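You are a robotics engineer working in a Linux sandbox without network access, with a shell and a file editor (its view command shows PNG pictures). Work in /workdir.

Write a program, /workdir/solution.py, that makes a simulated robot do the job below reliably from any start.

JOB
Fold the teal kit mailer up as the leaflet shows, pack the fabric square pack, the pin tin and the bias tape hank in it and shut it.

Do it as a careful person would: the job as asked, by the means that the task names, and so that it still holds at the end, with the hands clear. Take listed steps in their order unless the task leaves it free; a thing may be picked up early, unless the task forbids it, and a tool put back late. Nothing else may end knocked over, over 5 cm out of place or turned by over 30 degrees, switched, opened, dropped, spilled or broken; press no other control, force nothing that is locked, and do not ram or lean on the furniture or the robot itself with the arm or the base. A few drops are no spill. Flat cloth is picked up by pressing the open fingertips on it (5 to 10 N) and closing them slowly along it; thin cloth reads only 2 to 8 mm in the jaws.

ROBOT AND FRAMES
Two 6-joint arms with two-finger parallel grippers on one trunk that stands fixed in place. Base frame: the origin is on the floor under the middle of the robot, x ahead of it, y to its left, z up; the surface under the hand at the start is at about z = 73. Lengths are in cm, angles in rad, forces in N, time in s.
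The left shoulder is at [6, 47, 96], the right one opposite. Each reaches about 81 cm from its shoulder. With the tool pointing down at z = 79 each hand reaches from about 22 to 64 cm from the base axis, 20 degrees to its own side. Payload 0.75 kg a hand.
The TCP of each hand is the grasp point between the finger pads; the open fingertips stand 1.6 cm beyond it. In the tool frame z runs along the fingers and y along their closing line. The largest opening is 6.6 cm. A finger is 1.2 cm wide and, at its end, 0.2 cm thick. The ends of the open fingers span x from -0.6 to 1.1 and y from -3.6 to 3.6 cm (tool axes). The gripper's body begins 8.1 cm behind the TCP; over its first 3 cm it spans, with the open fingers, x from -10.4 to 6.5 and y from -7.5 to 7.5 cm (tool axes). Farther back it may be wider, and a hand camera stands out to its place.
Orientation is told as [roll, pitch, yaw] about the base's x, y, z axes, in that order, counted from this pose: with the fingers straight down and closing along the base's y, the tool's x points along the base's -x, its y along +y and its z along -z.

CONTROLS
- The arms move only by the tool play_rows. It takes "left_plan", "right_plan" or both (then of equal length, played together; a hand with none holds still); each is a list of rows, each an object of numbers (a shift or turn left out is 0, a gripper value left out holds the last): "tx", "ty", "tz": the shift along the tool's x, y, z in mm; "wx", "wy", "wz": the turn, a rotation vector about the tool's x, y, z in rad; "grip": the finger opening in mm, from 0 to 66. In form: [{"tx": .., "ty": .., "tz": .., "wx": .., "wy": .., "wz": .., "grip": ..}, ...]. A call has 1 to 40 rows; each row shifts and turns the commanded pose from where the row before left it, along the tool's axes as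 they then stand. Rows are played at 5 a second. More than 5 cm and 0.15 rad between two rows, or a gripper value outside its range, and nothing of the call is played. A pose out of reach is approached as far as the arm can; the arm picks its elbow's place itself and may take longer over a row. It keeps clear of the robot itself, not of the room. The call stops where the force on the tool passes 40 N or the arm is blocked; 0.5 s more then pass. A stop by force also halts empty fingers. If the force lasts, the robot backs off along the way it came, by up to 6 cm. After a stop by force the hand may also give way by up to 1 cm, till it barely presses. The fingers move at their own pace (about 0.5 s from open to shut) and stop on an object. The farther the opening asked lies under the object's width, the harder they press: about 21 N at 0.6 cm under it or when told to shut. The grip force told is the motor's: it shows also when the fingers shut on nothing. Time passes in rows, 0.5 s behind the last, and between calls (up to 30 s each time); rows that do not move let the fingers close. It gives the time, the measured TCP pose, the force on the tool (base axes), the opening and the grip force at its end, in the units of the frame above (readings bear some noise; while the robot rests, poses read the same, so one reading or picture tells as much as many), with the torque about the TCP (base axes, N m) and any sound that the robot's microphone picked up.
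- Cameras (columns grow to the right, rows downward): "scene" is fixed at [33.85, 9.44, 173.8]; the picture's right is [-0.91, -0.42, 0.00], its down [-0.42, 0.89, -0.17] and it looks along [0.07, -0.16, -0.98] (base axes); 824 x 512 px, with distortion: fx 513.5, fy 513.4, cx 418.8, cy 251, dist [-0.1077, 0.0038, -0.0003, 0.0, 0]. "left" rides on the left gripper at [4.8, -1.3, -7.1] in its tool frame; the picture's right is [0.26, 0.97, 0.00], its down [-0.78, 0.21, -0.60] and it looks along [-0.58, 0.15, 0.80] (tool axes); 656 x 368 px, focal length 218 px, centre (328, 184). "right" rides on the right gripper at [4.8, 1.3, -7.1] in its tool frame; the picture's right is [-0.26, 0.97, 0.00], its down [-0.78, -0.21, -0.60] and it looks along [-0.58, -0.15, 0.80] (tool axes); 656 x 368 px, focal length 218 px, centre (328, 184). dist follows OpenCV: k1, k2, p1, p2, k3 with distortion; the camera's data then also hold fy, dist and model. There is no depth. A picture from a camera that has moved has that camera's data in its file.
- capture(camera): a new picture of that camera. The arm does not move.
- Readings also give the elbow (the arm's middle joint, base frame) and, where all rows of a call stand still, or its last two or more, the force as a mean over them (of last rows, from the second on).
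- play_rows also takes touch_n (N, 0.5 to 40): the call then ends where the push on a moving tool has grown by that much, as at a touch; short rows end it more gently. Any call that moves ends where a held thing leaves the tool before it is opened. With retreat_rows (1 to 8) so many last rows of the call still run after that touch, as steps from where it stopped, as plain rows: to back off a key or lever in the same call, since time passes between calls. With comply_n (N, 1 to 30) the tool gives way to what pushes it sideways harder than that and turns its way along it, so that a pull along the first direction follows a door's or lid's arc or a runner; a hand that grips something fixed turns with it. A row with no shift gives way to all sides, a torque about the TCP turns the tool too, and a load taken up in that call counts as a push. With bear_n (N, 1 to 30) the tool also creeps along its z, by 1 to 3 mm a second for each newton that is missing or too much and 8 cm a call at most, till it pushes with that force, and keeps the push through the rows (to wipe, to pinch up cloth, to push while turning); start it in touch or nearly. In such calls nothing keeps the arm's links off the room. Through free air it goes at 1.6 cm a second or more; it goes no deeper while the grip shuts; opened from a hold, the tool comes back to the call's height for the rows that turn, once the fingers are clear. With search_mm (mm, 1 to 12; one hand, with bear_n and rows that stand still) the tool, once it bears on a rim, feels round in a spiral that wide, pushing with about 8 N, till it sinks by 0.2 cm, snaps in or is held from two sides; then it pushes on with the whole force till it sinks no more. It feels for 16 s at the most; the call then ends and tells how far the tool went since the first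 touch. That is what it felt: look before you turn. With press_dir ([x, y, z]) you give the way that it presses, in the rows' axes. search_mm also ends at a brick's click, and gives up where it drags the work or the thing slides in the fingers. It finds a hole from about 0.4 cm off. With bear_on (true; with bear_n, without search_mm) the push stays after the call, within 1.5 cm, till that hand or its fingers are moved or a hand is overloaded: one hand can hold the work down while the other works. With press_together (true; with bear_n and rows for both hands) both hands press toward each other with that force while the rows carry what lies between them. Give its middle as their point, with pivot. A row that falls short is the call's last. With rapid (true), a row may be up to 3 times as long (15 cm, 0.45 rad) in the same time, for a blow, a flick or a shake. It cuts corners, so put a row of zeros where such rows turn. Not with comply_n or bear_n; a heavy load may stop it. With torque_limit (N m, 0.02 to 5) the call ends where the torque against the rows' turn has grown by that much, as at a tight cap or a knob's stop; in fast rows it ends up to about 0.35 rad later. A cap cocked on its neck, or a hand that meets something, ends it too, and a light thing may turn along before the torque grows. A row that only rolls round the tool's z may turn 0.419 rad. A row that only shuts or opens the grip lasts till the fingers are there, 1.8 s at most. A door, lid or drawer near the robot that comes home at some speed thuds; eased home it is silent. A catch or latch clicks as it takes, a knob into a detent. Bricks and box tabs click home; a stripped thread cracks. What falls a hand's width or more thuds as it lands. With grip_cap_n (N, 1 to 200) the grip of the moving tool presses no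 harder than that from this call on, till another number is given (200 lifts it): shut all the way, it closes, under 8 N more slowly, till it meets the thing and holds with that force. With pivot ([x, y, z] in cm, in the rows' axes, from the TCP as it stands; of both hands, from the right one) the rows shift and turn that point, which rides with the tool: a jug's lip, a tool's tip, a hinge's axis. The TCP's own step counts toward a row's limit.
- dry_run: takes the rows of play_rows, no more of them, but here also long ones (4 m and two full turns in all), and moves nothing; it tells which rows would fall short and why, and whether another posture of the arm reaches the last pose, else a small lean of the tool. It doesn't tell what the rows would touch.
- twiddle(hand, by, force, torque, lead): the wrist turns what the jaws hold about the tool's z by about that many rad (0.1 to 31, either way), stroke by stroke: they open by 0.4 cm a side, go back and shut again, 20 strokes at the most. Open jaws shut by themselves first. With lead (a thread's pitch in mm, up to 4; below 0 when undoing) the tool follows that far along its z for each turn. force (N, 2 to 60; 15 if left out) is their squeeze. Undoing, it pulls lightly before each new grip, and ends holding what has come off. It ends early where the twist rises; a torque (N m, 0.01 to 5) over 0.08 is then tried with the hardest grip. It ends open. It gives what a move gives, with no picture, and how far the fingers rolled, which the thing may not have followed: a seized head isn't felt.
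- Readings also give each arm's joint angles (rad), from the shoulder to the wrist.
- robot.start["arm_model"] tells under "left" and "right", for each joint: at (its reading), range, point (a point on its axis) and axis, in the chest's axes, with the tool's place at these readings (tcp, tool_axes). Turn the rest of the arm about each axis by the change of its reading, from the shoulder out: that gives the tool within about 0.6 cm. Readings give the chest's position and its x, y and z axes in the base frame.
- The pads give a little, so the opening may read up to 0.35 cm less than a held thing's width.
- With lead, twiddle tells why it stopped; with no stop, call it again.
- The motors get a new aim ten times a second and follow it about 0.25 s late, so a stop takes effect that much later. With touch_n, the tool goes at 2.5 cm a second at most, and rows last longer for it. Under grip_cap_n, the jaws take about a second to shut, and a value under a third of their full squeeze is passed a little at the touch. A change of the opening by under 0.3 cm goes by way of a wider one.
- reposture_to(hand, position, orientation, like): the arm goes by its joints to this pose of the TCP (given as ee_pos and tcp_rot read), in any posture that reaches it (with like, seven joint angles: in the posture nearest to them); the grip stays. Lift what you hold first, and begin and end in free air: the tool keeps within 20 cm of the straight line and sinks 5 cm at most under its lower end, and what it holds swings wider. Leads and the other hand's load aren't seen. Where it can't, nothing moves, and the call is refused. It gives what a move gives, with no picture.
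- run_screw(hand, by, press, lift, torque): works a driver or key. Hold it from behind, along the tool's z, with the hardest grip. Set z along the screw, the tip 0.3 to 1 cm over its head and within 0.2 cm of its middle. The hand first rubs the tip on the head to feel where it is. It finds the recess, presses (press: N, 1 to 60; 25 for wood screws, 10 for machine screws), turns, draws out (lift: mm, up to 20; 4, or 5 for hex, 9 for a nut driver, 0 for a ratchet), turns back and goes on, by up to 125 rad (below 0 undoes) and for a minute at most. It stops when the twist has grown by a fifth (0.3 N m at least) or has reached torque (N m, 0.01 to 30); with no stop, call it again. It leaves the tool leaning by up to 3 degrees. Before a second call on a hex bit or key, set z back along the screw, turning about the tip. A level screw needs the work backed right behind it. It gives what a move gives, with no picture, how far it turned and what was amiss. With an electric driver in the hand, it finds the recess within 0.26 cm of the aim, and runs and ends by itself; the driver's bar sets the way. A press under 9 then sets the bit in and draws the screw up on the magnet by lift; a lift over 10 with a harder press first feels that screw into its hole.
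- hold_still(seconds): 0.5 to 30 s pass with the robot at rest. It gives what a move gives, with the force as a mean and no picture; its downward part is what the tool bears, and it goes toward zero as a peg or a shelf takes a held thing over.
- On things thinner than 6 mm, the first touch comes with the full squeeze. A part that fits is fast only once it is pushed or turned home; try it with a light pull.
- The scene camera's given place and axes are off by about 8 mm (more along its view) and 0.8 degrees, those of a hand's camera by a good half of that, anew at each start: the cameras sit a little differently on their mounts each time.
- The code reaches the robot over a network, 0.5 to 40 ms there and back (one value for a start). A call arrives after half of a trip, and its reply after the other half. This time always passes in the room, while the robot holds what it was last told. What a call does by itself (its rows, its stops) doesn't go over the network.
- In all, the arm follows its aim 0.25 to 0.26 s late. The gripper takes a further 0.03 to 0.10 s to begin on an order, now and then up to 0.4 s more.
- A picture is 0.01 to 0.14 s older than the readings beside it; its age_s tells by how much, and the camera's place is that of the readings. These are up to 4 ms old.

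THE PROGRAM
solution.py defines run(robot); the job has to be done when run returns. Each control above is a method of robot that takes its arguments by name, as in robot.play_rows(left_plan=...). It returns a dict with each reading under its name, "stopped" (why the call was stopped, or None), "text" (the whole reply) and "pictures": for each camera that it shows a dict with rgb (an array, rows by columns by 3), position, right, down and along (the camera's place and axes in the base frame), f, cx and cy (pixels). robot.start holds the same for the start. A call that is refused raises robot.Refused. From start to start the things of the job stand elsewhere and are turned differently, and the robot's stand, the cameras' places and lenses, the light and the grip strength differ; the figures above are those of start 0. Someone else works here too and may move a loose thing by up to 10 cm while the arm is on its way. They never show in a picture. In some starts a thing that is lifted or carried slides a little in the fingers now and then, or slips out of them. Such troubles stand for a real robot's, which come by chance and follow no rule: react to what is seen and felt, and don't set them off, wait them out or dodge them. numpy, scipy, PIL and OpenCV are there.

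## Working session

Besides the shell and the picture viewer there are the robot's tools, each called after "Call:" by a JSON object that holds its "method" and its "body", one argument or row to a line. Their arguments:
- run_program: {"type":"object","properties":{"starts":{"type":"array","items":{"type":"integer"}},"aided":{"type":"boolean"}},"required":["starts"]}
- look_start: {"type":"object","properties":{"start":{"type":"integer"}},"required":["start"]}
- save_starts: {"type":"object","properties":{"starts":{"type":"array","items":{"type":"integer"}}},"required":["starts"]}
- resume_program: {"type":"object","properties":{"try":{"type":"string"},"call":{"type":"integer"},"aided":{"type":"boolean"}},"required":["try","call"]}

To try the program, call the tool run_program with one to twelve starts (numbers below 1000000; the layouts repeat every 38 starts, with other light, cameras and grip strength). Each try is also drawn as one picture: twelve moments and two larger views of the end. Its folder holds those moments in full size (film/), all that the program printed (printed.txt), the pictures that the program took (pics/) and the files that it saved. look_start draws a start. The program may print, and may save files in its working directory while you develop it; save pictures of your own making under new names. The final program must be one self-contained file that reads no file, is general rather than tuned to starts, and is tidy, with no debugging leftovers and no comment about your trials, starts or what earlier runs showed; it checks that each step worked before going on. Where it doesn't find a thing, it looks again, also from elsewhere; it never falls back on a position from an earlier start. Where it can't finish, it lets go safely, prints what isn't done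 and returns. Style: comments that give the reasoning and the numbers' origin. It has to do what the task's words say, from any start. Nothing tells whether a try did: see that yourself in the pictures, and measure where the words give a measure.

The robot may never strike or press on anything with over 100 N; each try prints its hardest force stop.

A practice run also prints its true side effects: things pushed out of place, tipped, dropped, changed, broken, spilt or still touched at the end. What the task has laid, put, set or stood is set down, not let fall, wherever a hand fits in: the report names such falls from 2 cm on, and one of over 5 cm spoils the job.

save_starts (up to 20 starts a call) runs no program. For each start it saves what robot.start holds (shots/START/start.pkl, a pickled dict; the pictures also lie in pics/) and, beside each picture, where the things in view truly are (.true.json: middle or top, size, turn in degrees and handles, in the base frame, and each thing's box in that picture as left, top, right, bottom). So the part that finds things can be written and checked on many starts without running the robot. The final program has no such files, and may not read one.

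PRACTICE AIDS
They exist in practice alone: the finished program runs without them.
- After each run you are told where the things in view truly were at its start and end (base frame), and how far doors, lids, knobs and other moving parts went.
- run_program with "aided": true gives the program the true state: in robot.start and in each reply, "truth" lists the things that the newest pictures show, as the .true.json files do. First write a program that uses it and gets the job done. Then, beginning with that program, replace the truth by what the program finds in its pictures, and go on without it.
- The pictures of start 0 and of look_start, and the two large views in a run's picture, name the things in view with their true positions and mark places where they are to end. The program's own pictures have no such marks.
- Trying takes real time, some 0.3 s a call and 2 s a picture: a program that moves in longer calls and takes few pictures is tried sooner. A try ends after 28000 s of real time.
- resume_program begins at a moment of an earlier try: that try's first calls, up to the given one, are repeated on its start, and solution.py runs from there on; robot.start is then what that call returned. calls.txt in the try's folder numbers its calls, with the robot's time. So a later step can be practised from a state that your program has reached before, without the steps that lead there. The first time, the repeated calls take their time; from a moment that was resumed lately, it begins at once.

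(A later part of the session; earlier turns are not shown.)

```bash
cd /workdir; sed -n 201,551p runs/080_start12/log.txt | cut -c1-190
```

```text
204 lift:1150 r -5.4,-4.0,0.6 e 0.1,0.1,-0.2 F -1,-3,3 g6.64 
205 lift:1151 r -5.4,-4.0,0.4 e 0.1,0.0,0.1 F 1,-1,26 g6.59 
206 lift:1153 r -5.6,-4.1,0.4 e -0.1,-0.0,0.2 F 0,-1,28 g6.03 |37.5,-17.9,-6.0,0.0,0.0| 
207 lift:1160 r -5.8,-4.0,0.5 e 0.0,0.0,0.2 F 2,1,19 g6.03 F=29 
208 lift:1163 r -3.6,-4.0,4.7 e -0.0,0.0,-0.1 F -1,-0,-6 g6.60 F=21 
210 lift:1164 LOOK s(0.81,0.01) r(0.99,0.02) ok 37.4,-17.5,-5.5 err -0.1,0.4,0.5 [F=21] 
-- try 5 call 210
211 lift:1146 r -5.4,-3.8,4.4 e -0.1,0.2,-0.1 F 1,2,3 g6.60 
212 lift:1147 LOOK r(0.99,0.01) ok 37.4,-17.5,-5.3 err -0.1,0.4,0.7 
213 lift:1148 r -5.3,-4.0,1.2 e 0.0,-0.1,0.1 F 0,1,3 g6.60 
214 lift:1149 LOOK r(0.99,0.02) ok 37.4,-17.5,-5.2 err -0.1,0.4,0.8 
215 lift:1150 r -5.3,-4.1,0.8 e 0.0,-0.1,0.0 F -0,1,4 g6.60 
216 lift:1151 r -5.2,-4.1,0.5 e 0.1,-0.1,0.2 F -1,1,27 g6.54 
217 lift:1153 r -4.9,-4.1,0.5 e 0.4,-0.1,0.1 F 3,2,22 g5.87 
218 lift:1160 r -5.4,-4.1,0.5 e 0.3,-0.1,0.1 F 4,0,16 g5.37 F=41 
219 lift:1163 r -4.1,-3.9,5.0 e 0.0,0.1,-0.1 F -1,0,-6 g6.58 F=34 
221 lift:1164 LOOK s(0.81,0.01) r(0.99,0.02) ok 37.4,-17.5,-5.6 err -0.1,0.3,0.4 [F=34] 
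== stand the back wall up call 221 t 414.6
-- try 1 call 221
222 park:892 r -6.9,-26.4,22.9 e 0.0,-0.1,-0.1 F 2,-1,3 g6.58 
223 hold:1039 l 0.4,17.1,3.2 e 0.4,0.3,0.0 F -9,8,4 g6.20 
224 press_on:1000 LOOK l(0.98,0.00) ok 37.5,-17.5,-5.2 err -0.0,0.3,0.8 
225 press_on:1001 l 0.1,16.0,1.4 e 0.1,0.2,-0.1 F -8,8,4 g6.20 
226 press_on:1002 l 0.2,15.4,0.7 e 0.2,0.1,0.1 F -7,7,27 g6.20 
227 swing_lid:1181 r 18.1,-16.2,8.9 e -0.1,0.1,0.0 F 3,0,2 g4.02 H -7,6,27 
228 swing_lid:1182 LOOK r(0.91,0.00) ok 37.7,-17.6,-5.6 err 0.2,0.3,0.4 
229 swing_lid:1187 r 16.5,-11.6,7.0 e 0.1,0.0,-0.1 F 2,-1,3 g2.00 H -6,5,27 
230 swing_lid:1189 r 15.9,-11.2,7.8 e 0.1,0.0,-0.3 F 11,0,-1 g0.18 H -5,5,26 
231 swing_lid:1194 r -4.4,-11.6,8.0 e 0.4,-0.1,0.5 F 2,-6,8 g0.20 H -3,5,27 RW=-2 LBE=-2 
233 swing_lid:1196 r 6.5,-11.5,13.0 e -0.1,-0.1,0.1 F -8,1,3 g0.22 H -2,3,28 |37.4,-17.9,-6.0,0.2,0.0| RW=11 
234 let_go:1049 r 5.8,-15.6,15.4 e -0.3,0.1,-0.1 F 3,0,-6 g4.01 H -3,4,26 
236 swing_lid:1198 LOOK s(0.78,0.00) r(0.95,0.01) ok 37.6,-17.7,-5.6 err 0.2,0.2,0.4 [B=81] 
== stand the front wall up call 236 t 475.6
-- try 1 call 236
237 bend:1115 r -11.6,-3.3,5.8 e 0.3,0.0,0.0 F 2,2,5 g3.60 H -1,2,26 B=81 
238 bend:1116 LOOK r(0.07,36.39) MISPLACED 37.6,-17.7,-5.6 err 0.2,0.2,0.4 
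239 back_off:1745 r -9.9,-3.5,5.9 e -0.1,-0.2,-0.1 F -2,-4,-1 g3.60 H -1,3,27 
240 let_go:1049 r -9.9,-4.3,11.8 e 0.3,0.1,-0.1 F -2,1,-6 g3.98 H -1,3,26 
241 back_off:1745 l -0.0,15.6,0.7 e 0.0,0.0,0.1 F 4,-4,5 g6.20 
242 let_go:1049 l -0.0,18.6,5.7 e 0.0,-0.0,-0.1 F 10,-9,-6 g6.20 
243 park:892 l -15.6,59.3,22.9 e -0.1,-0.1,-0.1 F 1,0,3 g6.59 
244 park:892 r -7.3,-26.4,23.1 e -0.2,-0.2,0.1 F 2,-1,3 g6.59 
245 find_mailer:1713 LOOK s(0.79,0.00) ok 37.5,-17.7,-5.5 err 0.1,0.2,0.5 
-- try 2 call 246
247 hold:1039 l 0.7,17.0,3.2 e 0.7,0.2,0.0 F -8,8,4 g6.22 
248 press_on:1000 LOOK l(0.98,0.00) ok 37.4,-17.6,-5.6 err -0.0,0.3,0.4 
249 press_on:1001 l -0.5,15.7,1.4 e -0.5,-0.1,-0.0 F -8,7,5 g6.22 
250 press_on:1002 l -0.0,15.3,0.7 e -0.0,0.0,0.1 F 3,-4,24 g6.22 
251 bend:1115 r -12.1,-3.4,5.7 e -0.1,-0.1,-0.1 F 0,2,3 g3.59 H 2,-1,24 
252 bend:1116 LOOK r(0.72,4.33) ok 37.4,-17.6,-5.6 err -0.0,0.3,0.4 
253 bend:1119 r -1.8,-2.2,3.0 e -0.3,0.3,0.6 F -5,-3,21 g3.63 H 4,-1,23 |37.9,-17.8,-4.0,0.0,0.0| F=142 LFE=-7 RFE=-7 
255 bend:1121 r -7.9,-3.2,9.6 e -0.0,0.1,-0.1 F 1,3,-5 g3.58 H 2,1,23 LFE=-9 F=87 RFE=-9 
257 bend:1122 LOOK s(0.71,0.00) r(0.98,0.01) ok 38.1,-17.5,-3.7 err 0.1,0.3,0.3 F:81/87 LFE:0/-9 [F=81] 
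== fold the left back ear in call 257 t 547.5
-- try 1 call 257
258 let_go:1049 l -0.1,18.1,5.9 e -0.0,-0.1,0.2 F 9,-9,-6 g6.20 
259 park:892 l -14.0,59.9,22.8 e -0.0,0.1,-0.2 F -0,1,4 g6.60 
260 pinch_wall:1007 r -5.5,-5.9,8.4 e 0.2,-0.2,0.0 F 3,1,4 g4.00 
261 pinch_wall:1008 LOOK r(0.96,0.01) ok 38.9,-17.5,-1.5 err 0.9,0.3,2.5 F:84/87 RFE:-0/-9 
262 pinch_wall:1010 r -5.5,-2.9,3.6 e 0.1,0.1,0.1 F 3,1,13 g0.16 |38.9,-17.7,-3.0,0.0,0.0| F=90 B=77 
263 carry:1068 r -7.5,-2.4,3.6 e 0.2,-0.2,0.0 F 5,2,-1 g0.16 |36.7,-16.5,3.0,0.0,0.0| 
265 carry:1071 LOOK s(0.75,0.00) r(0.98,0.00) ok 36.9,-16.1,3.6 err 0.2,0.4,0.6 
266 arrange:1086 r -5.8,-3.1,3.6 e 0.1,-0.2,0.0 F -1,-2,12 g0.16 
267 bend:1115 l 9.0,15.6,3.6 e 0.1,-0.0,0.1 F -10,9,4 g0.01 H -0,-1,12 
268 bend:1116 LOOK l(0.92,0.00) ok 36.8,-16.2,4.1 err 0.1,0.3,1.1 
269 bend:1119 l 3.0,6.5,2.7 e 0.1,-0.0,-0.2 F -4,13,5 g0.01 H 0,-2,13 LBE=140 B=75 
271 bend:1121 l 2.6,14.7,6.1 e 0.2,0.1,0.1 F 6,-11,-5 g0.01 H 0,-2,12 LBE=83 B=73 
273 bend:1122 LOOK s(0.72,0.00) l(0.92,0.00) ok 36.6,-16.3,3.9 err -0.1,0.2,0.9 LBE:73/83 [LBE=73] 
== fold the left front ear in call 273 t 590.6
-- try 1 call 273
274 bend:1115 l -8.3,14.4,6.9 e 0.2,-0.3,0.0 F -3,7,5 g0.01 H 0,-1,13 
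275 bend:1116 LOOK l(0.95,0.00) ok 36.8,-16.4,4.4 err 0.1,0.1,1.4 
276 bend:1119 l -2.8,6.2,3.5 e 0.3,0.3,-0.1 F -6,13,3 g0.01 H 0,-2,13 LFE=142 
278 bend:1121 l -2.6,14.0,7.2 e -0.2,0.0,0.1 F 5,-9,-6 g0.01 H 0,-3,13 LFE=84 
280 bend:1122 LOOK s(0.69,0.01) l(0.91,0.00) ok 36.7,-16.2,3.8 err 0.0,0.3,0.8 [LFE=82] 
== fold the right back ear in call 280 t 610.6
-- try 1 call 280
281 let_go:1049 r -5.9,-5.9,8.7 e -0.1,-0.0,-0.0 F 4,3,-6 g4.03 F=87 
282 park:892 r -10.4,-26.0,23.1 e 0.1,0.2,0.1 F 0,-1,4 g6.62 
283 pinch_wall:1007 l -5.6,5.9,8.5 e 0.1,0.2,0.1 F -6,12,2 g3.98 
284 pinch_wall:1008 LOOK l(0.97,0.01) ok 37.1,-16.3,2.9 err 0.5,0.2,-0.1 F:82/87 LFE:81/84 
285 pinch_wall:1010 l -5.7,2.8,3.4 e -0.1,-0.2,-0.2 F 5,-14,12 g0.22 |37.1,-16.6,3.0,0.1,0.0| F=90 
286 bend:1115 r 9.3,-15.1,3.3 e -0.2,0.1,0.1 F 3,-0,3 g0.00 H 2,-6,13 
287 bend:1116 LOOK r(0.96,0.00) ok 37.1,-16.3,3.4 err -0.0,0.3,0.4 LFE:81/84 
288 bend:1119 r 3.2,-6.7,3.2 e 0.0,-0.2,0.1 F 1,0,4 g0.00 H 1,-4,12 RBE=134 
290 bend:1121 r 2.5,-14.7,6.1 e -0.1,-0.0,-0.2 F 7,1,-7 g0.00 H 1,-3,11 RBE=78 
292 bend:1122 LOOK s(0.73,0.00) r(0.96,0.00) ok 37.0,-16.1,3.3 err -0.1,0.4,0.3 LFE:81/84 [RBE=79] 
== fold the right front ear in call 292 t 648.0
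-- try 1 call 292
293 bend:1115 r -8.5,-15.1,6.8 e 0.1,-0.2,0.2 F 2,-1,4 g0.00 H 1,-3,12 RI=32 
294 bend:1116 LOOK r(0.90,0.00) ok 37.2,-16.0,2.7 err 0.1,0.5,-0.3 LFE:81/84 
295 bend:1119 r -2.7,-6.2,3.6 e 0.4,-0.3,0.0 F -6,-4,2 g0.00 H 1,-3,12 RFE=141 
297 bend:1121 r -2.3,-13.8,7.1 e -0.0,0.2,0.0 F 7,2,-6 g0.00 H -0,-2,13 RFE=83 
299 bend:1122 LOOK s(0.73,0.01) r(0.97,0.00) ok 37.1,-16.0,2.9 err 0.0,0.5,-0.1 LFE:81/84 RFE:-1/83 [RFE=-1] 
== raise the right flap call 299 t 668.4
-- try 1 call 299
300 bend:1115 r -0.7,-23.5,4.0 e 0.2,0.0,0.2 F -2,-0,4 g3.42 H -0,-2,14 
301 bend:1116 LOOK r(0.95,0.00) ok 37.1,-16.0,3.1 err -0.0,0.5,0.1 LFE:81/84 
302 bend:1119 r -0.5,-10.5,10.7 e -0.1,-0.2,-0.0 F -2,-3,-2 g0.21 H 0,-2,13 RI=-4 RT=-3 RO=86 RFE=89 RBE=88 
304 bend:1121 r -0.4,-17.7,13.2 e 0.0,-0.3,-0.0 F -2,0,-6 g2.98 H -1,-1,14 |37.1,-16.4,3.0,0.1,0.0| RI=16 RT=0 RFE=86 RO=47 RBE=78 
306 bend:1122 LOOK s(0.74,0.01) r(0.95,0.00) ok 37.1,-15.9,3.0 err 0.0,0.5,0.0 LFE:81/84 [RO=47] [RT=-0] [RI=17] 
== crease the right flap call 306 t 691.3
-- try 1 call 306
307 let_go:1049 l -5.9,5.7,8.6 e -0.2,0.1,-0.2 F 6,-15,-4 g4.00 |37.1,-16.6,3.0,0.0,0.0| F=88 RFE=84 
308 park:892 r -10.8,-26.9,22.8 e -0.2,-0.3,-0.2 F 0,-1,3 g6.61 
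309 pinch_lid:1019 l 12.6,16.1,13.6 e -0.2,-0.1,-0.2 F -8,7,4 g4.98 
310 pinch_lid:1020 LOOK l(0.94,0.01) ok 37.2,-16.3,3.0 err 0.1,0.3,0.0 
311 pinch_lid:1022 l 6.2,7.4,10.8 e 0.2,0.2,-0.0 F 4,-3,12 g0.19 B=85 
312 crease:1332 r -0.3,-16.3,5.2 e -0.0,0.4,0.3 F -5,-0,4 g0.01 H 3,-2,11 RO=44 RBE=81 
313 crease:1333 LOOK r(0.96,0.01) ok 37.3,-16.0,3.2 err 0.2,0.5,0.2 RBE:78/81 
314 crease:1336 r -0.0,-16.6,5.0 e 0.3,0.0,0.0 F -7,-1,4 g0.01 H 3,-3,11 
315 crease:1336 r -0.3,-15.6,6.1 e 0.1,0.0,-0.2 F 7,-1,-7 g0.01 H 3,-2,12 
316 crease:1336 r -0.2,-12.2,8.0 e 0.2,-0.1,-0.3 F 5,-1,-6 g0.01 H 3,-2,12 RO=70 RBE=86 RFE=87 
317 crease:1336 r -0.1,-9.1,8.2 e 0.3,-0.3,-0.3 F -6,-4,5 g0.01 H 2,-2,12 RT=5 RI=24 RO=90 RBE=90 RFE=90 L=2 
318 crease:1336 r -0.0,-8.4,7.8 e 0.4,-0.6,-0.1 F -8,-7,9 g0.01 H 3,-2,12 RT=18 RI=47 
319 crease:1337 l 5.6,7.5,10.8 e 0.3,0.3,-0.0 F 7,-8,4 g0.19 H -5,-4,8 |37.1,-16.1,3.0,0.0,0.0| L=5 B=87 
320 crease:1338 r 0.1,-7.7,7.3 e 0.5,-0.2,-0.1 F -5,-3,10 g0.01 H 7,-7,4 RT=37 RI=55 
321 crease:1338 r 0.1,-7.3,6.8 e 0.5,-0.2,-0.3 F -3,-4,11 g0.01 H 8,-8,4 RT=69 RI=30 F=86 
322 crease:1338 r 0.1,-7.3,6.5 e 0.5,-0.3,-0.2 F -4,-7,20 g0.01 H 6,-8,5 RT=94 RI=19 
324 crease:1340 r 1.8,-12.4,7.4 e 0.3,-0.1,-0.2 F -3,1,-5 g0.01 H 4,-3,6 RT=61 RI=22 RW=9 RO=52 RBE=85 RFE=83 
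325 crease:1342 LOOK r(0.96,0.01) ok 37.1,-15.7,4.2 err 0.0,0.4,1.2 RBE:78/85 RT:54/61 RI:40/22 [RO=52] [RT=54] [RI=40] 
== lock the right wall call 325 t 733.9
-- try 1 call 325
326 close:1350 l 6.8,7.3,10.8 e 0.6,0.1,0.1 F -2,1,17 g0.19 |37.3,-16.2,4.0,0.1,0.0| RI=19 RT=55 RW=7 L=-8 
327 close:1352 r -3.1,-12.1,10.7 e 0.0,-0.0,0.0 F 2,-1,4 g5.69 H -1,-1,15 
328 close:1353 LOOK r(0.90,0.01) ok 37.5,-15.7,4.9 err 0.2,0.5,0.9 RBE:78/85 RT:51/55 RI:22/19 
329 close:1356 r -2.6,-8.4,7.9 e 0.0,0.2,0.1 F -6,-1,5 g5.69 H -1,-1,16 RT=74 RI=29 RO=57 
330 close:1356 r -2.5,-6.9,7.3 e 0.1,0.2,-0.0 F -3,-2,-5 g4.83 H -1,-2,16 RT=71 RFE=87 RO=76 RBE=88 
331 close:1356 r -2.3,-5.5,6.4 e 0.3,-0.1,0.0 F -1,-1,-2 g4.80 H -1,-2,16 RT=74 RFE=89 RO=89 
332 close:1356 r -2.3,-5.8,5.3 e 0.3,0.3,0.2 F -6,-4,5 g3.59 H -1,1,15 |37.2,-15.9,5.0,0.1,0.0| RT=84 RI=38 L=-4 B=83 
333 close:1356 r -2.3,-6.5,3.9 e 0.1,0.3,0.0 F 2,2,5 g2.68 H -1,2,16 RT=89 RI=61 
334 close:1357 l 6.1,7.7,10.8 e 1.0,0.5,0.1 F 7,-8,5 g0.19 RT=92 RI=58 L=-2 B=86 
335 close:1358 r -1.5,-6.4,2.7 e 0.1,0.5,0.1 F -5,-3,5 g2.85 H 7,-6,5 RI=64 
336 close:1358 r -0.8,-6.6,1.7 e 0.1,0.4,0.1 F -5,-4,5 g2.96 H 7,-6,5 RI=69 
337 close:1359 r -0.5,-8.7,1.8 e 0.4,0.4,0.4 F 3,4,9 g0.86 H 6,-5,5 |37.3,-15.8,7.0,0.0,0.0| RI=111 RO=90 RT=69 RBE=90 
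338 close:1363 r -0.6,-8.7,1.8 e 0.3,-0.0,0.4 F -1,-5,26 g0.86 H 6,-5,5 
339 close:1363 r -0.5,-8.7,1.8 e 0.4,0.1,0.4 F -9,-9,28 g0.99 H 5,-3,5 RI=105 RT=75 
340 close:1363 r -0.5,-8.8,1.7 e 0.4,0.1,0.3 F -7,-9,30 g1.22 H 5,-3,6 heard: click, click RI=100 RT=80 
341 close:1368 r -2.0,-9.6,8.2 e -0.1,-0.1,-0.2 F 3,2,-6 g4.02 H 5,-3,6 
342 let_go:1049 l 5.4,12.7,13.1 e 0.0,-0.0,0.2 F 8,-8,-6 g3.98 |36.0,-16.4,5.0,0.1,0.0| 
344 close:1370 LOOK s(0.69,0.00) r(0.98,0.00) ok 36.2,-15.8,4.9 err 0.2,0.6,-0.1 RFE:86/90 RBE:78/90 RT:75/80 [RO=88] [RT=75] [RI=100] 
== raise the left flap call 344 t 757.8
-- try 1 call 344
345 park:892 l -3.1,59.4,23.0 e 0.0,0.1,-0.1 F 2,2,4 g6.61 
346 pinch_wall:1007 r -5.5,-5.7,8.5 e 0.1,0.1,0.2 F 1,0,4 g4.02 
347 pinch_wall:1008 LOOK r(0.96,0.00) ok 36.9,-15.8,5.2 err 0.9,0.6,0.2 
348 pinch_wall:1010 r -5.7,-2.8,3.6 e -0.0,0.2,0.1 F 0,2,12 g0.17 |36.8,-16.4,5.0,0.0,0.0| F=89 L=-1 
349 bend:1115 l -0.8,23.6,3.5 e 0.1,0.0,-0.0 F -2,5,5 g3.40 H -0,3,13 
350 bend:1116 LOOK l(0.95,0.00) ok 37.0,-16.4,5.7 err 0.2,0.1,0.7 
351 bend:1119 l -0.4,10.4,10.6 e -0.0,0.1,-0.1 F -7,16,2 g0.20 H -0,2,13 LI=-5 LT=-4 LO=88 LFE=89 LBE=89 
353 bend:1121 l -0.6,17.4,13.1 e -0.2,-0.0,-0.2 F 4,-11,-4 g2.97 H -0,1,13 LI=13 LT=1 LFE=86 
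355 bend:1122 LOOK s(0.60,0.00) l(0.93,0.00) ok 37.0,-16.4,6.2 err 0.2,0.1,1.2 [LO=49] [LT=-2] [LI=15] 
== crease the left flap call 355 t 801.4
-- try 1 call 355
356 carry:1068 r -4.8,3.7,3.6 e 0.3,0.0,0.1 F -6,-8,10 g0.18 |37.2,-10.8,4.0,0.1,0.0| 
358 carry:1071 LOOK s(0.56,0.00) r(0.98,0.00) ok 37.3,-10.5,4.1 err 0.1,0.3,0.1 
359 arrange:1086 r -5.7,-2.5,3.6 e 0.3,-0.0,0.0 F 5,1,10 g0.18 
360 let_go:1049 r -6.0,-5.4,8.8 e -0.0,0.0,-0.0 F 6,4,-6 g3.96 |37.0,-10.7,4.0,0.0,0.0| LO=49 
361 park:892 l -5.2,53.9,23.3 e 0.2,-0.1,0.3 F 1,-0,3 g6.58 
362 pinch_lid:1019 r 8.4,-16.2,15.1 e -0.1,-0.0,-0.0 F 3,-1,3 g5.02 
363 pinch_lid:1020 LOOK r(0.92,0.01) ok 37.1,-10.3,5.0 err 0.1,0.4,1.0 
364 pinch_lid:1022 r 6.4,-7.2,10.9 e 0.4,0.0,0.1 F 6,1,12 g0.22 |37.2,-10.7,4.0,0.1,0.0| L=2 LBE=83 
365 crease:1332 l -0.3,16.3,5.3 e -0.0,-0.0,0.1 F -3,6,5 g0.00 H 5,1,12 
366 crease:1333 LOOK l(0.97,0.01) ok 37.1,-10.6,4.2 err -0.1,0.1,0.2 LI:16/13 RW:1/6 
367 crease:1336 l -0.3,16.2,5.1 e 0.0,-0.1,-0.2 F -5,6,4 g0.00 H 4,1,13 
368 crease:1336 l -0.4,15.2,6.6 e 0.0,-0.0,0.0 F 0,1,-6 g0.00 H 3,1,12 
369 crease:1336 l -0.4,12.3,8.2 e 0.0,0.1,-0.1 F -3,6,5 g0.00 H 4,2,12 LO=71 LFE=88 LBE=87 
370 crease:1336 l -0.2,9.2,8.3 e 0.2,0.3,-0.3 F -4,9,6 g0.00 H 4,1,12 LI=20 LT=5 LO=90 LFE=90 LBE=90 
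371 crease:1336 l -0.1,8.1,7.7 e 0.3,0.3,-0.3 F -5,11,9 g0.00 H 5,1,12 LT=29 LI=42 
372 crease:1337 r 5.6,-7.1,10.8 e 0.3,0.1,0.1 F 9,3,5 g0.22 H -2,6,6 |37.1,-11.0,3.0,0.0,0.0| LT=26 LI=39 L=4 
373 crease:1338 l -0.1,7.5,7.2 e 0.3,0.1,-0.2 F -3,7,9 g0.00 H 9,4,6 LT=40 LI=47 
374 crease:1338 l -0.2,7.3,6.6 e 0.2,0.2,-0.5 F -1,5,12 g0.00 H 9,3,5 LT=68 LI=29 
375 crease:1338 l -0.1,7.2,6.4 e 0.3,0.2,-0.4 F -2,8,17 g0.00 H 9,4,5 LT=93 LI=15 
377 crease:1340 l 1.5,12.4,7.5 e -0.0,0.1,-0.1 F 5,-7,-8 g0.00 H 5,3,7 RW=5 LT=55 LO=52 LBE=86 LFE=87 
378 crease:1342 LOOK l(0.93,0.02) ok 36.8,-10.8,2.8 err -0.3,0.2,-0.2 L:-0/3 LBE:81/86 LI:40/15 [LO=52] [LT=54] [LI=40] 
== lock the left wall call 378 t 852.2
-- try 1 call 378
379 close:1350 r 6.8,-7.0,10.8 e 0.7,0.2,0.1 F -1,3,16 g0.19 |37.3,-10.9,2.0,0.2,1.0| L=-9 
380 close:1352 l -2.8,12.2,10.8 e 0.3,0.1,0.2 F -4,6,4 g5.70 H -1,4,16 
381 close:1353 LOOK l(0.92,0.00) ok 37.4,-10.9,2.3 err 0.1,-0.0,0.3 LBE:81/87 
382 close:1356 l -2.9,8.5,7.7 e -0.3,-0.1,-0.1 F -4,7,4 g5.70 H 0,4,16 LT=77 LI=25 LO=59 
383 close:1356 l -2.6,7.0,7.3 e -0.0,-0.1,-0.0 F -4,8,5 g4.74 H -1,3,15 LT=75 LFE=89 LO=76 LBE=89 
384 close:1356 l -2.7,5.6,6.3 e -0.1,0.1,-0.1 F -6,13,4 g4.45 H -0,4,16 LT=78 LO=90 
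385 close:1356 l -2.8,6.0,5.0 e -0.2,-0.0,-0.1 F -5,12,5 g3.50 H -0,3,16 |37.1,-11.3,2.0,0.1,0.0| LT=92 LI=33 
386 close:1356 l -2.7,6.5,4.0 e -0.3,-0.3,0.2 F -4,10,4 g2.80 H 1,2,17 |37.1,-11.5,2.0,0.1,0.0| LT=99 LI=46 
387 close:1357 r 5.6,-7.4,10.8 e 0.6,-0.2,0.1 F 10,5,5 g0.19 L=-5 
388 close:1358 l -2.2,6.4,2.9 e -0.6,-0.5,0.3 F -5,12,5 g2.81 H 9,4,5 |37.0,-11.6,0.0,0.0,0.0| LI=56 
389 close:1358 l -1.6,6.5,1.7 e -0.7,-0.5,0.1 F -7,13,5 g3.01 H 9,4,6 LI=61 
390 close:1359 l -1.4,8.5,2.1 e -0.5,-0.6,0.7 F 5,-15,-1 g0.87 H 8,2,6 |37.1,-11.8,0.0,0.0,0.0| LI=111 LT=69 
391 close:1363 l -1.4,8.4,1.9 e -0.5,-0.1,0.5 F -10,21,32 g0.93 H 7,2,6 heard: click, click LI=100 LT=80 
392 close:1368 l -1.5,8.7,0.7 e 0.0,0.0,0.0 F 3,-8,-0 g2.99 stopped in row 2 (left hand): the force on the tool passed its limit at 40 N (the readings are from after the stop); the commanded
393 back_off:1745 l -1.3,8.6,1.2 e 0.1,-0.1,0.5 F -0,1,-5 g3.96 |36.8,-12.0,0.0,0.3,2.0| L=-3 
394 let_go:1049 l -3.4,7.5,8.0 e 0.2,-0.7,1.6 F 5,-17,-4 g3.96 
395 back_off:1745 r 5.8,-7.8,11.0 e 0.0,0.0,0.1 F 3,-1,-7 g0.17 
396 let_go:1049 r 6.0,-13.2,13.9 e 0.1,0.2,0.8 F 9,1,-6 g4.00 |36.9,-12.0,0.0,0.0,0.0| RW=7 L=-1 
397 park:892 l -7.6,54.5,23.2 e -0.3,0.2,0.1 F 1,-0,3 g6.58 B=89 
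398 park:892 r -10.7,-31.7,23.1 e -0.0,-0.1,0.1 F 2,-1,3 g6.58 
399 find_mailer:1713 LOOK s(0.63,0.00) ok 37.5,-11.8,1.0 err 0.6,0.2,1.0 B:93/89 L:-4/-1 [LO=95] [LT=80] [LI=100] 
== pack the fabric square pack call 400 t 887.0
-- try 1 call 400
402 pinch_wall:1007 r -5.5,-3.9,8.9 e 0.2,-0.1,-0.1 F 1,1,5 g3.99 
403 pinch_wall:1008 LOOK r(0.97,0.00) ok 37.5,-11.7,0.9 err 0.6,0.3,0.9 B:94/89 L:-5/-1 LFE:84/90 LT:67/80 RT:77/80 
404 pinch_wall:1010 r -5.6,-3.0,3.5 e 0.1,-0.0,-0.1 F 4,7,10 g0.20 |37.6,-11.9,1.0,0.0,0.0| 
405 carry:1068 r -6.4,4.1,3.5 e 0.6,-0.3,-0.1 F -4,-10,10 g0.20 |36.8,-4.9,-1.0,0.0,0.0| 
407 carry:1071 LOOK s(0.58,0.01) r(0.97,0.00) ok 37.0,-4.9,-0.7 err 0.2,0.0,0.3 B:93/89 L:-4/-0 LFE:84/90 LBE:84/90 RT:77/80 
408 carry:1068 r -6.9,-2.3,3.4 e 0.6,-0.1,-0.1 F 6,4,3 g0.19 |35.7,-4.1,1.0,0.0,0.0| 
410 carry:1071 LOOK s(0.58,0.01) r(0.97,0.00) ok 36.0,-4.1,1.4 err 0.3,-0.0,0.4 B:93/89 L:-4/-0 LFE:84/90 LBE:84/90 RT:77/80 
411 arrange:1086 r -6.0,-2.8,3.4 e 0.6,-0.2,-0.1 F 6,4,1 g0.19 
412 let_go:1049 r -6.5,-3.5,9.3 e 0.1,0.0,-0.2 F 1,2,-6 g4.01 
413 park:892 r -9.0,-38.7,23.1 e -0.1,0.0,0.1 F 0,-1,4 g6.59 
414 pick:1490 l 19.4,32.1,6.2 e 0.1,0.4,-0.2 F 1,-0,4 g6.58 
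416 pick:1497 l 20.0,31.0,2.8 e 0.0,0.2,0.0 F -10,3,3 g6.58 
417 pick:1498 l 20.2,30.1,0.7 e -0.0,-0.1,0.1 F -10,4,3 g6.58 
418 pick:1499 l 20.3,30.1,0.6 e 0.0,-0.1,-0.0 F -8,4,3 g4.99 
419 pack:1535 l 20.2,30.2,6.7 e -0.1,-0.1,0.0 F 0,-0,-6 g5.06 FSP<55.6,26.1,80.3,122.0,0.0> 
421 pack:1540 l -0.2,0.0,9.5 e -0.1,0.0,-0.2 F -1,1,4 g4.99 FSP<35.6,-4.3,82.9,-179.0,1.0> 
422 pack:1542 LOOK l(0.96,0.08) ok 36.2,-3.9,1.9 err 0.6,0.2,0.9 F:83/88 B:93/89 L:-4/-0 RT:77/80 
424 pack:1544 l 0.5,0.1,2.8 e 0.1,0.1,-0.1 F -1,1,3 g4.99 FSP<36.6,-4.1,76.3,-178.0,0.0> 
425 pack:1545 l 0.4,-0.1,0.7 e -0.0,-0.1,0.0 F -2,3,8 g4.99 FSP<36.5,-4.2,74.2,-178.0,0.0> 
426 pack:1555 l 0.0,-0.2,9.9 e 0.1,-0.2,0.2 F 2,-1,-5 g5.99 
== pack the pin tin call 427 t 946.0
-- try 1 call 427
428 park:892 l -6.6,47.2,23.1 e 0.0,0.1,0.0 F 1,-1,3 g6.59 
430 pick:1490 l 12.5,28.3,6.2 e -0.0,-0.0,-0.3 F 2,-0,4 g5.88 
432 pick:1497 l 12.9,27.3,3.0 e 0.0,0.0,0.2 F -7,4,3 g5.88 
433 pick:1498 l 13.2,26.7,0.7 e 0.1,0.0,0.1 F -8,3,4 g5.88 
434 pick:1499 l 13.3,26.5,0.7 e 0.2,-0.1,0.1 F -7,5,3 g3.89 
435 pack:1535 l 12.9,26.5,6.6 e -0.2,-0.1,-0.1 F -0,-0,-6 g3.89 PT<48.3,22.8,80.0,113.0,0.0> 
437 pack:1540 l -0.1,5.4,9.8 e -0.0,0.1,-0.3 F -2,5,3 g3.89 PT<35.7,1.1,83.2,-177.0,13.0> 
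438 pack:1542 LOOK l(0.97,0.07) ok 36.2,-3.7,1.9 err 0.6,0.3,0.9 F:84/88 B:93/89 L:-4/-0 LBE:84/90 RT:77/80 
440 pack:1544 l 0.4,5.1,3.4 e 0.0,-0.1,0.1 F 0,-2,3 g3.89 PT<36.5,1.2,76.9,-177.0,13.0> 
441 pack:1545 l 0.5,5.0,1.4 e 0.1,-0.3,0.2 F 3,-7,7 g3.89 PT<36.6,1.0,74.8,-176.0,13.0> 
442 pack:1555 l -0.0,3.7,10.4 e 0.1,-0.0,0.3 F 1,-1,-6 g4.88 |35.6,-3.8,0.0,0.0,0.0| FSP<36.5,-5.0,74.1,179.0,0.0> PT<36.5,1.5,74.1,-176.0,0.0> 
== pack the bias tape hank call 443 t 986.4
-- try 1 call 443
444 park:892 l -6.7,46.9,22.8 e -0.1,-0.1,-0.3 F -0,-1,4 g6.59 
446 pick:1490 l 5.5,24.2,6.3 e -0.1,0.0,-0.1 F 2,0,4 g5.68 
448 pick:1497 l 6.6,23.1,2.8 e 0.2,0.0,0.0 F -6,5,4 g5.68 
449 pick:1498 l 6.7,22.5,0.8 e -0.0,-0.0,0.1 F -6,4,5 g5.68 
450 pick:1499 l 6.9,22.2,0.9 e 0.2,-0.4,0.2 F -2,2,3 g3.71 
451 pack:1535 l 6.4,22.5,6.7 e -0.2,-0.0,0.1 F 1,1,-5 g3.71 BTH<41.9,18.9,80.1,121.0,0.0> 
453 pack:1540 l -0.0,-5.2,10.1 e 0.1,0.1,-0.0 F -9,16,1 g3.71 BTH<36.0,-9.1,83.5,179.0,13.0> 
454 pack:1542 LOOK l(0.91,0.24) MISPLACED 36.2,-3.7,1.9 err 0.6,0.1,1.9 F:84/88 B:93/89 L:-4/-0 RT:77/80 
456 pack:1548 l 6.7,22.5,6.6 e -0.0,-0.0,-0.1 F -0,1,4 g3.71 BTH<42.1,18.9,80.0,120.0,1.0> 
457 pack:1549 l 6.7,22.5,0.7 e -0.0,-0.0,0.0 F -5,5,7 g3.71 BTH<42.2,18.9,74.2,121.0,0.0> 
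458 back_off:1745 l 6.8,22.5,0.7 e 0.1,0.0,0.0 F 1,2,-2 g3.71 
459 let_go:1049 l 5.8,23.8,6.3 e -0.0,-0.2,-0.2 F 7,-6,-6 g3.99 
460 back_off:1745 r -9.7,-39.0,22.7 e 0.0,-0.0,-0.0 F 0,-0,-1 g6.59 
461 let_go:1049 r -9.8,-39.0,28.6 e -0.1,0.0,-0.1 F -1,-1,-4 g6.59 
462 park:892 l -6.7,46.9,23.1 e -0.1,-0.0,0.0 F 1,0,4 g6.56 
463 park:892 r -9.4,-39.0,23.1 e 0.1,-0.1,0.1 F 1,1,4 g6.59 
464 find_mailer:1713 LOOK s(0.59,0.02) ok 36.4,-3.6,0.4 err 0.8,0.2,0.4 L:-4/-0 RT:76/80 
-- try 2 call 465
467 pick:1490 l 4.9,24.4,6.5 e 0.1,0.2,0.0 F 1,-1,4 g5.73 
469 pick:1497 l 5.6,23.3,2.8 e 0.0,0.1,0.0 F -6,5,4 g5.73 
470 pick:1498 l 6.0,22.4,0.7 e 0.1,-0.2,0.0 F -5,5,5 g5.73 
471 pick:1499 l 6.1,22.4,0.6 e 0.2,-0.3,-0.0 F -5,3,3 g3.67 
472 pack:1535 l 5.8,22.5,6.6 e -0.1,-0.1,-0.1 F 1,0,-6 g3.67 BTH<42.0,19.0,80.1,122.0,0.0> 
474 pack:1540 l 0.0,-5.3,10.2 e 0.1,-0.1,0.0 F -8,17,0 g3.67 BTH<36.3,-9.1,83.2,179.0,13.0> 
475 pack:1542 LOOK l(0.96,0.23) ok 36.1,-3.6,1.5 err 0.5,0.2,1.5 F:84/88 B:94/89 L:-4/-0 RT:76/80 
477 pack:1544 l 0.6,-5.0,3.1 e 0.2,0.3,-0.2 F 1,1,5 g3.67 BTH<36.4,-8.8,76.2,180.0,13.0> 
478 pack:1545 l 0.8,-6.2,3.0 e 0.4,-0.9,1.9 F -0,-0,18 g3.67 |35.8,-4.1,0.0,0.0,0.0| FSP<36.7,-6.1,75.4,178.0,33.0> PT<36.6,1.2,74.1,-176.0,0.0> BTH<36.6,-10.0,76.2,-180.0,15.0> 
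479 pack:1555 l -0.4,-3.8,10.0 e -0.3,-0.0,-0.1 F 6,-15,-3 g4.68 |35.5,-4.0,0.0,0.0,0.0| FSP<36.4,-4.5,74.1,179.0,0.0> PT<36.4,1.5,74.1,-176.0,0.0> BTH<36.3,-9.6,74.1,179.0,0.0> 
== shut the lid call 480 t 1081.7
-- try 1 call 480
481 lower_lid:1623 l 7.1,13.7,19.1 e 0.1,0.0,0.0 F 2,0,3 g4.00 
482 lower_lid:1624 LOOK l(0.74,0.05) ok 35.8,-3.7,1.6 err 0.3,0.3,1.6 L:-4/-0 RT:73/80 
483 lower_lid:1623 r 6.9,-13.8,18.8 e 0.1,0.1,-0.3 F 2,1,4 g3.99 
484 lower_lid:1624 LOOK r(0.68,0.04) ok 35.5,-3.7,1.0 err 0.0,0.3,1.0 L:-3/-0 LBE:85/90 RBE:84/90 RT:74/80 
485 lower_lid:1626 l 6.0,11.6,13.5 e 0.2,0.0,0.0 F -2,2,1 g0.19 
485 lower_lid:1626 r 5.7,-11.5,13.6 e 0.1,0.1,0.1 F -9,-6,0 g0.20 
486 lower_lid:1630 l 2.3,8.2,13.6 e -0.1,0.1,-0.1 F -6,9,0 g0.36 |35.0,-3.8,0.0,0.1,0.0| FSP<35.9,-4.4,74.2,178.0,0.0> PT<35.8,1.6,74.1,-177.0,0.0> BTH<35.9,-9.4,74.1,179.0,0.0> RW=94 LW=96 
486 lower_lid:1630 r 2.2,-8.0,13.6 e -0.2,0.1,-0.1 F -6,-8,-1 g0.36 
487 lower_lid:1637 l 1.0,7.9,13.2 e -0.2,-0.2,0.2 F 6,-13,-2 g0.36 L=8 
487 lower_lid:1637 r 1.0,-8.0,13.0 e -0.3,0.2,0.0 F 6,11,-3 g0.37 
488 lower_lid:1637 l -0.0,7.9,12.3 e -0.2,-0.2,0.2 F 1,-3,3 g0.36 L=16 
488 lower_lid:1637 r -0.2,-8.0,12.3 e -0.4,0.1,0.1 F 1,2,6 g0.37 
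489 lower_lid:1637 l -1.0,8.0,11.3 e -0.3,-0.1,0.1 F 0,-3,4 g0.36 |35.3,-3.9,-1.0,0.1,1.0| L=24 
489 lower_lid:1637 r -1.0,-7.9,11.4 e -0.4,0.2,0.2 F 0,3,6 g0.38 
490 lower_lid:1637 l -1.6,8.0,10.3 e -0.3,-0.2,0.2 F 1,-4,3 g0.36 FSP<36.2,-4.4,74.3,178.0,1.0> L=34 
490 lower_lid:1637 r -1.6,-7.9,10.3 e -0.3,0.2,0.2 F 1,3,5 g0.42 
491 lower_lid:1637 l -2.2,8.1,9.0 e -0.3,-0.1,0.1 F 0,-5,2 g0.36 RW=92 LW=94 L=44 
491 lower_lid:1637 r -2.1,-8.0,9.1 e -0.2,0.2,0.2 F 1,5,5 g0.41 
492 lower_lid:1638 r -6.4,-13.9,11.7 e 0.0,0.0,0.0 F -0,-4,3 g1.33 stopped in row 15 (right hand): the force on the tool passed its limit at 40 N (the readings are from after the stop); the 
492 lower_lid:1638 l -6.2,2.7,11.8 e 0.0,0.0,0.0 F -1,-3,2 g0.24 
493 back_off:1745 l -6.2,2.6,11.8 e 0.0,0.0,0.1 F -1,-7,-5 g0.24 
495 let_go:1049 l -11.6,3.3,14.8 e 0.1,-0.3,0.8 F 0,-10,-6 g4.02 stopped in row 3 (right hand): the held thing left the tool; the commanded pose is now the measured one |29.8,-8.2,10.0,0.0,0
496 back_off:1745 r -6.3,-13.3,12.2 e 0.1,-0.0,0.2 F 1,1,-3 g1.23 
497 let_go:1049 r -10.9,-14.9,15.9 e 0.1,-0.1,0.4 F 2,7,-5 g3.99 RW=73 
498 park:892 l -7.1,46.7,22.8 e -0.4,-0.1,-0.2 F 1,-1,4 g6.60 B=91 
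499 park:892 r -8.4,-39.0,22.9 e -0.2,0.2,-0.1 F 1,1,3 g6.60 
500 find_mailer:1713 LOOK s(0.46,0.04) ok 29.8,-8.0,10.0 err 0.0,0.2,1.0 LW:47/74 RBE:85/90 RT:73/80 RW:50/73 [L=15] 
-- try 2 call 501
502 lower_lid:1623 l -2.3,12.0,17.1 e 0.2,0.2,-0.2 F -1,-1,4 g3.98 
503 lower_lid:1624 LOOK l(0.95,0.00) ok 29.9,-8.3,10.2 err 0.1,-0.1,1.2 LBE:85/90 RT:71/80 
504 lower_lid:1623 r -2.2,-12.0,17.3 e 0.2,-0.1,0.0 F -1,2,2 g3.98 
505 lower_lid:1624 LOOK r(0.94,0.00) ok 29.9,-7.8,9.7 err 0.1,0.4,0.7 
506 lower_lid:1626 l 0.4,9.0,12.6 e -0.0,-0.2,0.3 F 0,-13,-1 g0.30 
506 lower_lid:1626 r 0.6,-9.3,12.7 e 0.2,0.1,0.4 F 3,6,0 g0.25 
507 lower_lid:1630 l 0.3,8.0,12.5 e 0.1,-0.1,0.3 F -1,10,3 g0.34 |29.9,-8.0,9.0,0.1,0.0| FSP<29.6,-8.2,74.2,-172.0,0.0> LW=97 RW=95 
507 lower_lid:1630 r 0.2,-7.9,12.6 e -0.0,0.2,0.4 F -5,-6,3 g0.35 
508 carry:1068 l 5.8,9.6,12.5 e -0.5,-0.3,0.2 F 1,-13,-1 g0.37 |34.3,-5.5,4.0,0.1,0.0| FSP<33.9,-5.7,74.1,-177.0,0.0> PT<31.8,0.2,74.1,-172.0,0.0> BTH<33.3,-11.4,74.1,176.0,0.0> LW=93 RW=98 
508 carry:1068 r 4.3,-5.8,12.7 e 0.2,-0.2,0.4 F -4,-5,2 g0.33 
511 carry:1071 LOOK s(0.32,0.02) l(0.97,0.00) r(0.99,0.02) ok 34.3,-5.5,4.2 err 0.0,0.0,0.2 LT:76/80 RW:92/98 
512 carry:1068 l 0.7,8.8,12.6 e -0.4,-0.3,0.3 F 1,-12,0 g0.35 |34.3,-4.7,1.0,0.1,0.0| FSP<34.0,-4.9,74.1,-179.0,0.0> BTH<33.1,-10.5,74.1,173.0,0.0> 
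512 carry:1068 r -0.1,-6.5,12.6 e 0.1,-0.0,0.3 F -3,-9,3 g0.34 
515 carry:1071 LOOK s(0.30,0.02) l(0.97,0.00) r(0.99,0.02) ok 34.4,-4.6,1.1 err 0.1,0.1,0.1 LT:76/80 RW:94/98 
516 lower_lid:1637 l -1.0,8.1,11.2 e -0.1,-0.1,0.1 F 0,-3,5 g0.34 FSP<33.9,-5.0,74.1,180.0,0.0> LW=96 RW=95 L=28 
516 lower_lid:1637 r -1.2,-7.9,11.3 e -0.2,0.2,0.2 F 1,3,5 g0.36 
517 lower_lid:1637 l -1.6,8.1,10.1 e 0.0,-0.0,0.2 F 2,-3,4 g0.34 FSP<34.0,-5.0,74.2,-180.0,0.0> L=38 
517 lower_lid:1637 r -1.8,-7.9,10.1 e -0.1,0.2,0.2 F 1,2,6 g0.36 
518 lower_lid:1637 l -2.1,8.2,8.8 e 0.0,-0.0,0.2 F 0,-4,3 g0.35 |34.5,-4.8,1.0,0.1,0.0| LW=94 RW=93 L=47 
518 lower_lid:1637 r -2.2,-7.9,8.9 e -0.1,0.3,0.2 F 1,4,4 g0.36 
519 lower_lid:1638 r -4.8,-20.1,11.9 e 0.4,-0.1,0.0 F 2,7,-5 g1.17 |34.7,-4.9,1.0,0.1,0.0| FSP<34.1,-5.2,74.2,179.0,0.0> BTH<33.5,-10.7,74.1,171.0,0.0> LW=90 RW=88 
519 lower_lid:1638 l -1.9,8.3,9.0 e 0.2,-0.0,0.3 F -0,8,4 g0.19 
521 bend_tuck:1648 r -5.6,-10.3,16.4 e -0.0,0.1,0.0 F -4,-3,4 g2.96 LI=99 
522 bend_tuck:1652 LOOK r(0.88,0.02) ok 35.2,-4.2,2.4 err 0.5,0.7,1.4 B:94/91 L:41/46 LFE:85/90 LT:75/80 RW:93/88 [L=41] 
523 bend_tuck:1654 r -5.1,-8.3,16.9 e 0.2,0.1,0.1 F -4,-3,5 g2.96 PT<32.4,0.8,74.1,-179.0,0.0> 
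524 bend_tuck:1655 r -5.1,-6.3,16.8 e 0.2,0.1,0.0 F -4,-4,2 g0.22 |35.0,-5.1,3.0,0.3,1.0| FSP<34.4,-5.6,74.4,-179.0,1.0> PT<32.5,0.5,74.2,-177.0,1.0> BTH<34.2,-11.1,74.5,175.0,1.0> LW=88 T=-
525 bend_tuck:1658 l -4.6,8.5,9.7 e 0.9,-11.0,-1.9 F 1,-11,-8 g1.20 left hand out of reach, approached as far as the arm can: row 6 (row 6: the arm would meet the robot's body; short by 0.7 
526 bend_tuck:1660 l -1.5,10.6,10.6 e -0.5,-0.5,1.5 F -5,6,3 g5.57 
527 press_on:1000 LOOK l(0.95,0.00) ok 34.9,-4.6,2.3 err 0.1,0.2,0.3 LFE:84/90 LT:75/80 LW:92/88 RW:93/88 
528 press_on:1001 l -0.8,9.6,7.9 e 0.2,0.1,0.1 F -5,6,3 g5.57 
529 press_on:1002 l -1.0,8.8,7.1 e 0.0,0.1,-0.1 F 0,5,26 g5.56 
530 bend_tuck:1662 r -7.2,-6.1,14.0 e 0.3,0.3,0.3 F 6,8,2 g0.19 H -2,2,23 |34.7,-5.0,1.0,0.1,0.0| T=3 L=57 
532 bend_tuck:1665 r -6.5,-6.2,13.0 e -0.1,0.2,-0.1 F -2,3,-2 g0.21 H -2,2,22 PT<32.4,0.5,74.1,-178.0,0.0> T=51 L=48 
533 bend_tuck:1666 r -5.3,-6.2,10.9 e -0.4,0.2,-0.1 F 4,5,-5 g0.30 H -0,1,22 FSP<34.2,-5.5,74.1,-180.0,0.0> T=87 
535 bend_tuck:1668 r -6.4,-17.4,13.2 e 0.3,-0.0,0.3 F 5,2,-8 g4.46 H -1,1,22 |34.7,-5.2,1.0,0.0,0.0| FSP<34.1,-5.7,74.1,179.0,0.0> BTH<33.7,-11.2,74.1,173.0,0.0> T=50 
536 bend_tuck:1670 LOOK r(0.79,0.00) ok 34.7,-4.7,1.7 err 0.0,0.5,0.7 T:54/50 LT:76/80 LW:92/88 RW:93/88 [L=45] [T=54] 
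537 tuck_in:1680 r -8.1,-1.5,15.9 e -0.1,-0.1,-0.1 F -3,-9,-1 g5.39 H -1,1,23 L=40 
538 tuck_in:1681 LOOK r(0.79,0.00) ok 34.8,-4.7,1.6 err 0.1,0.5,0.6 L:44/40 LT:76/80 LW:92/88 RW:93/88 
539 tuck_in:1684 r -6.1,-0.9,14.6 e 0.0,0.1,-0.0 F -6,-9,2 g5.43 H -0,1,22 T=56 
540 tuck_in:1684 r -5.8,-0.8,13.3 e 0.1,0.2,0.0 F 0,2,5 g5.43 H -0,1,23 T=70 
541 tuck_in:1684 r -5.6,-0.8,12.1 e -0.1,0.2,-0.1 F 1,1,5 g5.40 H -1,1,22 T=83 L=43 
542 tuck_in:1684 r -5.0,-0.8,11.2 e -0.2,0.3,-0.2 F -9,-9,2 g5.46 H 0,1,22 T=97 
543 tuck_in:1684 r -4.2,-0.8,10.7 e -0.2,0.3,-0.1 F -8,-8,2 g5.43 H 0,1,22 T=110 
544 tuck_in:1684 r -4.5,-0.9,9.3 e -0.1,0.1,-0.3 F 0,2,8 g5.48 H -1,1,22 T=112 L=48 
545 tuck_in:1684 r -4.6,-0.9,8.8 e 0.0,0.2,-0.0 F 1,1,8 g5.49 H -1,2,22 L=51 
546 tuck_in:1684 r -4.6,-0.9,8.2 e 0.3,0.1,0.0 F -0,1,10 g5.53 H 0,0,22 L=56 
547 tuck_in:1684 r -4.6,-0.9,7.6 e 0.5,0.2,0.2 F -0,0,9 g5.54 H -1,1,21 L=62 
548 tuck_in:1691 r 0.6,-0.9,8.5 e 0.2,0.0,-0.1 F -6,-8,5 g6.22 H -1,1,22 T=103 L=69 
549 tuck_in:1691 r 0.6,-0.8,8.5 e 0.3,0.2,0.1 F -6,-8,6 g6.24 H -2,1,22 
550 tuck_in:1691 r 0.5,-1.0,7.9 e 0.4,0.0,-0.1 F -7,-7,6 g6.23 H -1,1,23 L=75 T=100 
551 tuck_in:1691 r 0.4,-0.9,7.4 e 0.4,0.1,0.0 F -6,-6,5 g6.24 H -1,2,21 L=83 T=96 
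552 tuck_in:1691 r 0.5,-0.9,7.3 e 0.5,0.1,0.5 F 2,2,18 g6.16 H -1,1,22 
553 tuck_in:1691 r 0.5,-0.9,7.2 e 0.5,0.1,0.5 F -6,-7,22 g6.16 H -0,1,22 
555 tuck_in:1693 r -6.6,-12.0,15.8 e 0.4,0.0,-0.2 F 6,6,-2 g6.21 H -0,3,21 
558 tuck_in:1694 LOOK s(0.55,0.00) r(0.86,0.00) l(0.94,0.00) ok 34.7,-4.9,2.0 err -0.0,0.3,1.0 L:88/83 T:89/96 LT:73/81 LW:92/89 RFE:78/90 RW:93/89 [L=88] [T=89] 
559 let_go:1049 l -0.9,13.6,10.7 e -0.1,-0.0,-0.3 F 4,-6,-7 g5.55 
560 park:892 l -5.1,48.1,23.0 e -0.1,0.1,-0.0 F 1,2,4 g6.56 
561 park:892 r -8.1,-37.9,22.9 e -0.2,0.0,-0.1 F 2,-1,4 g6.61 
```

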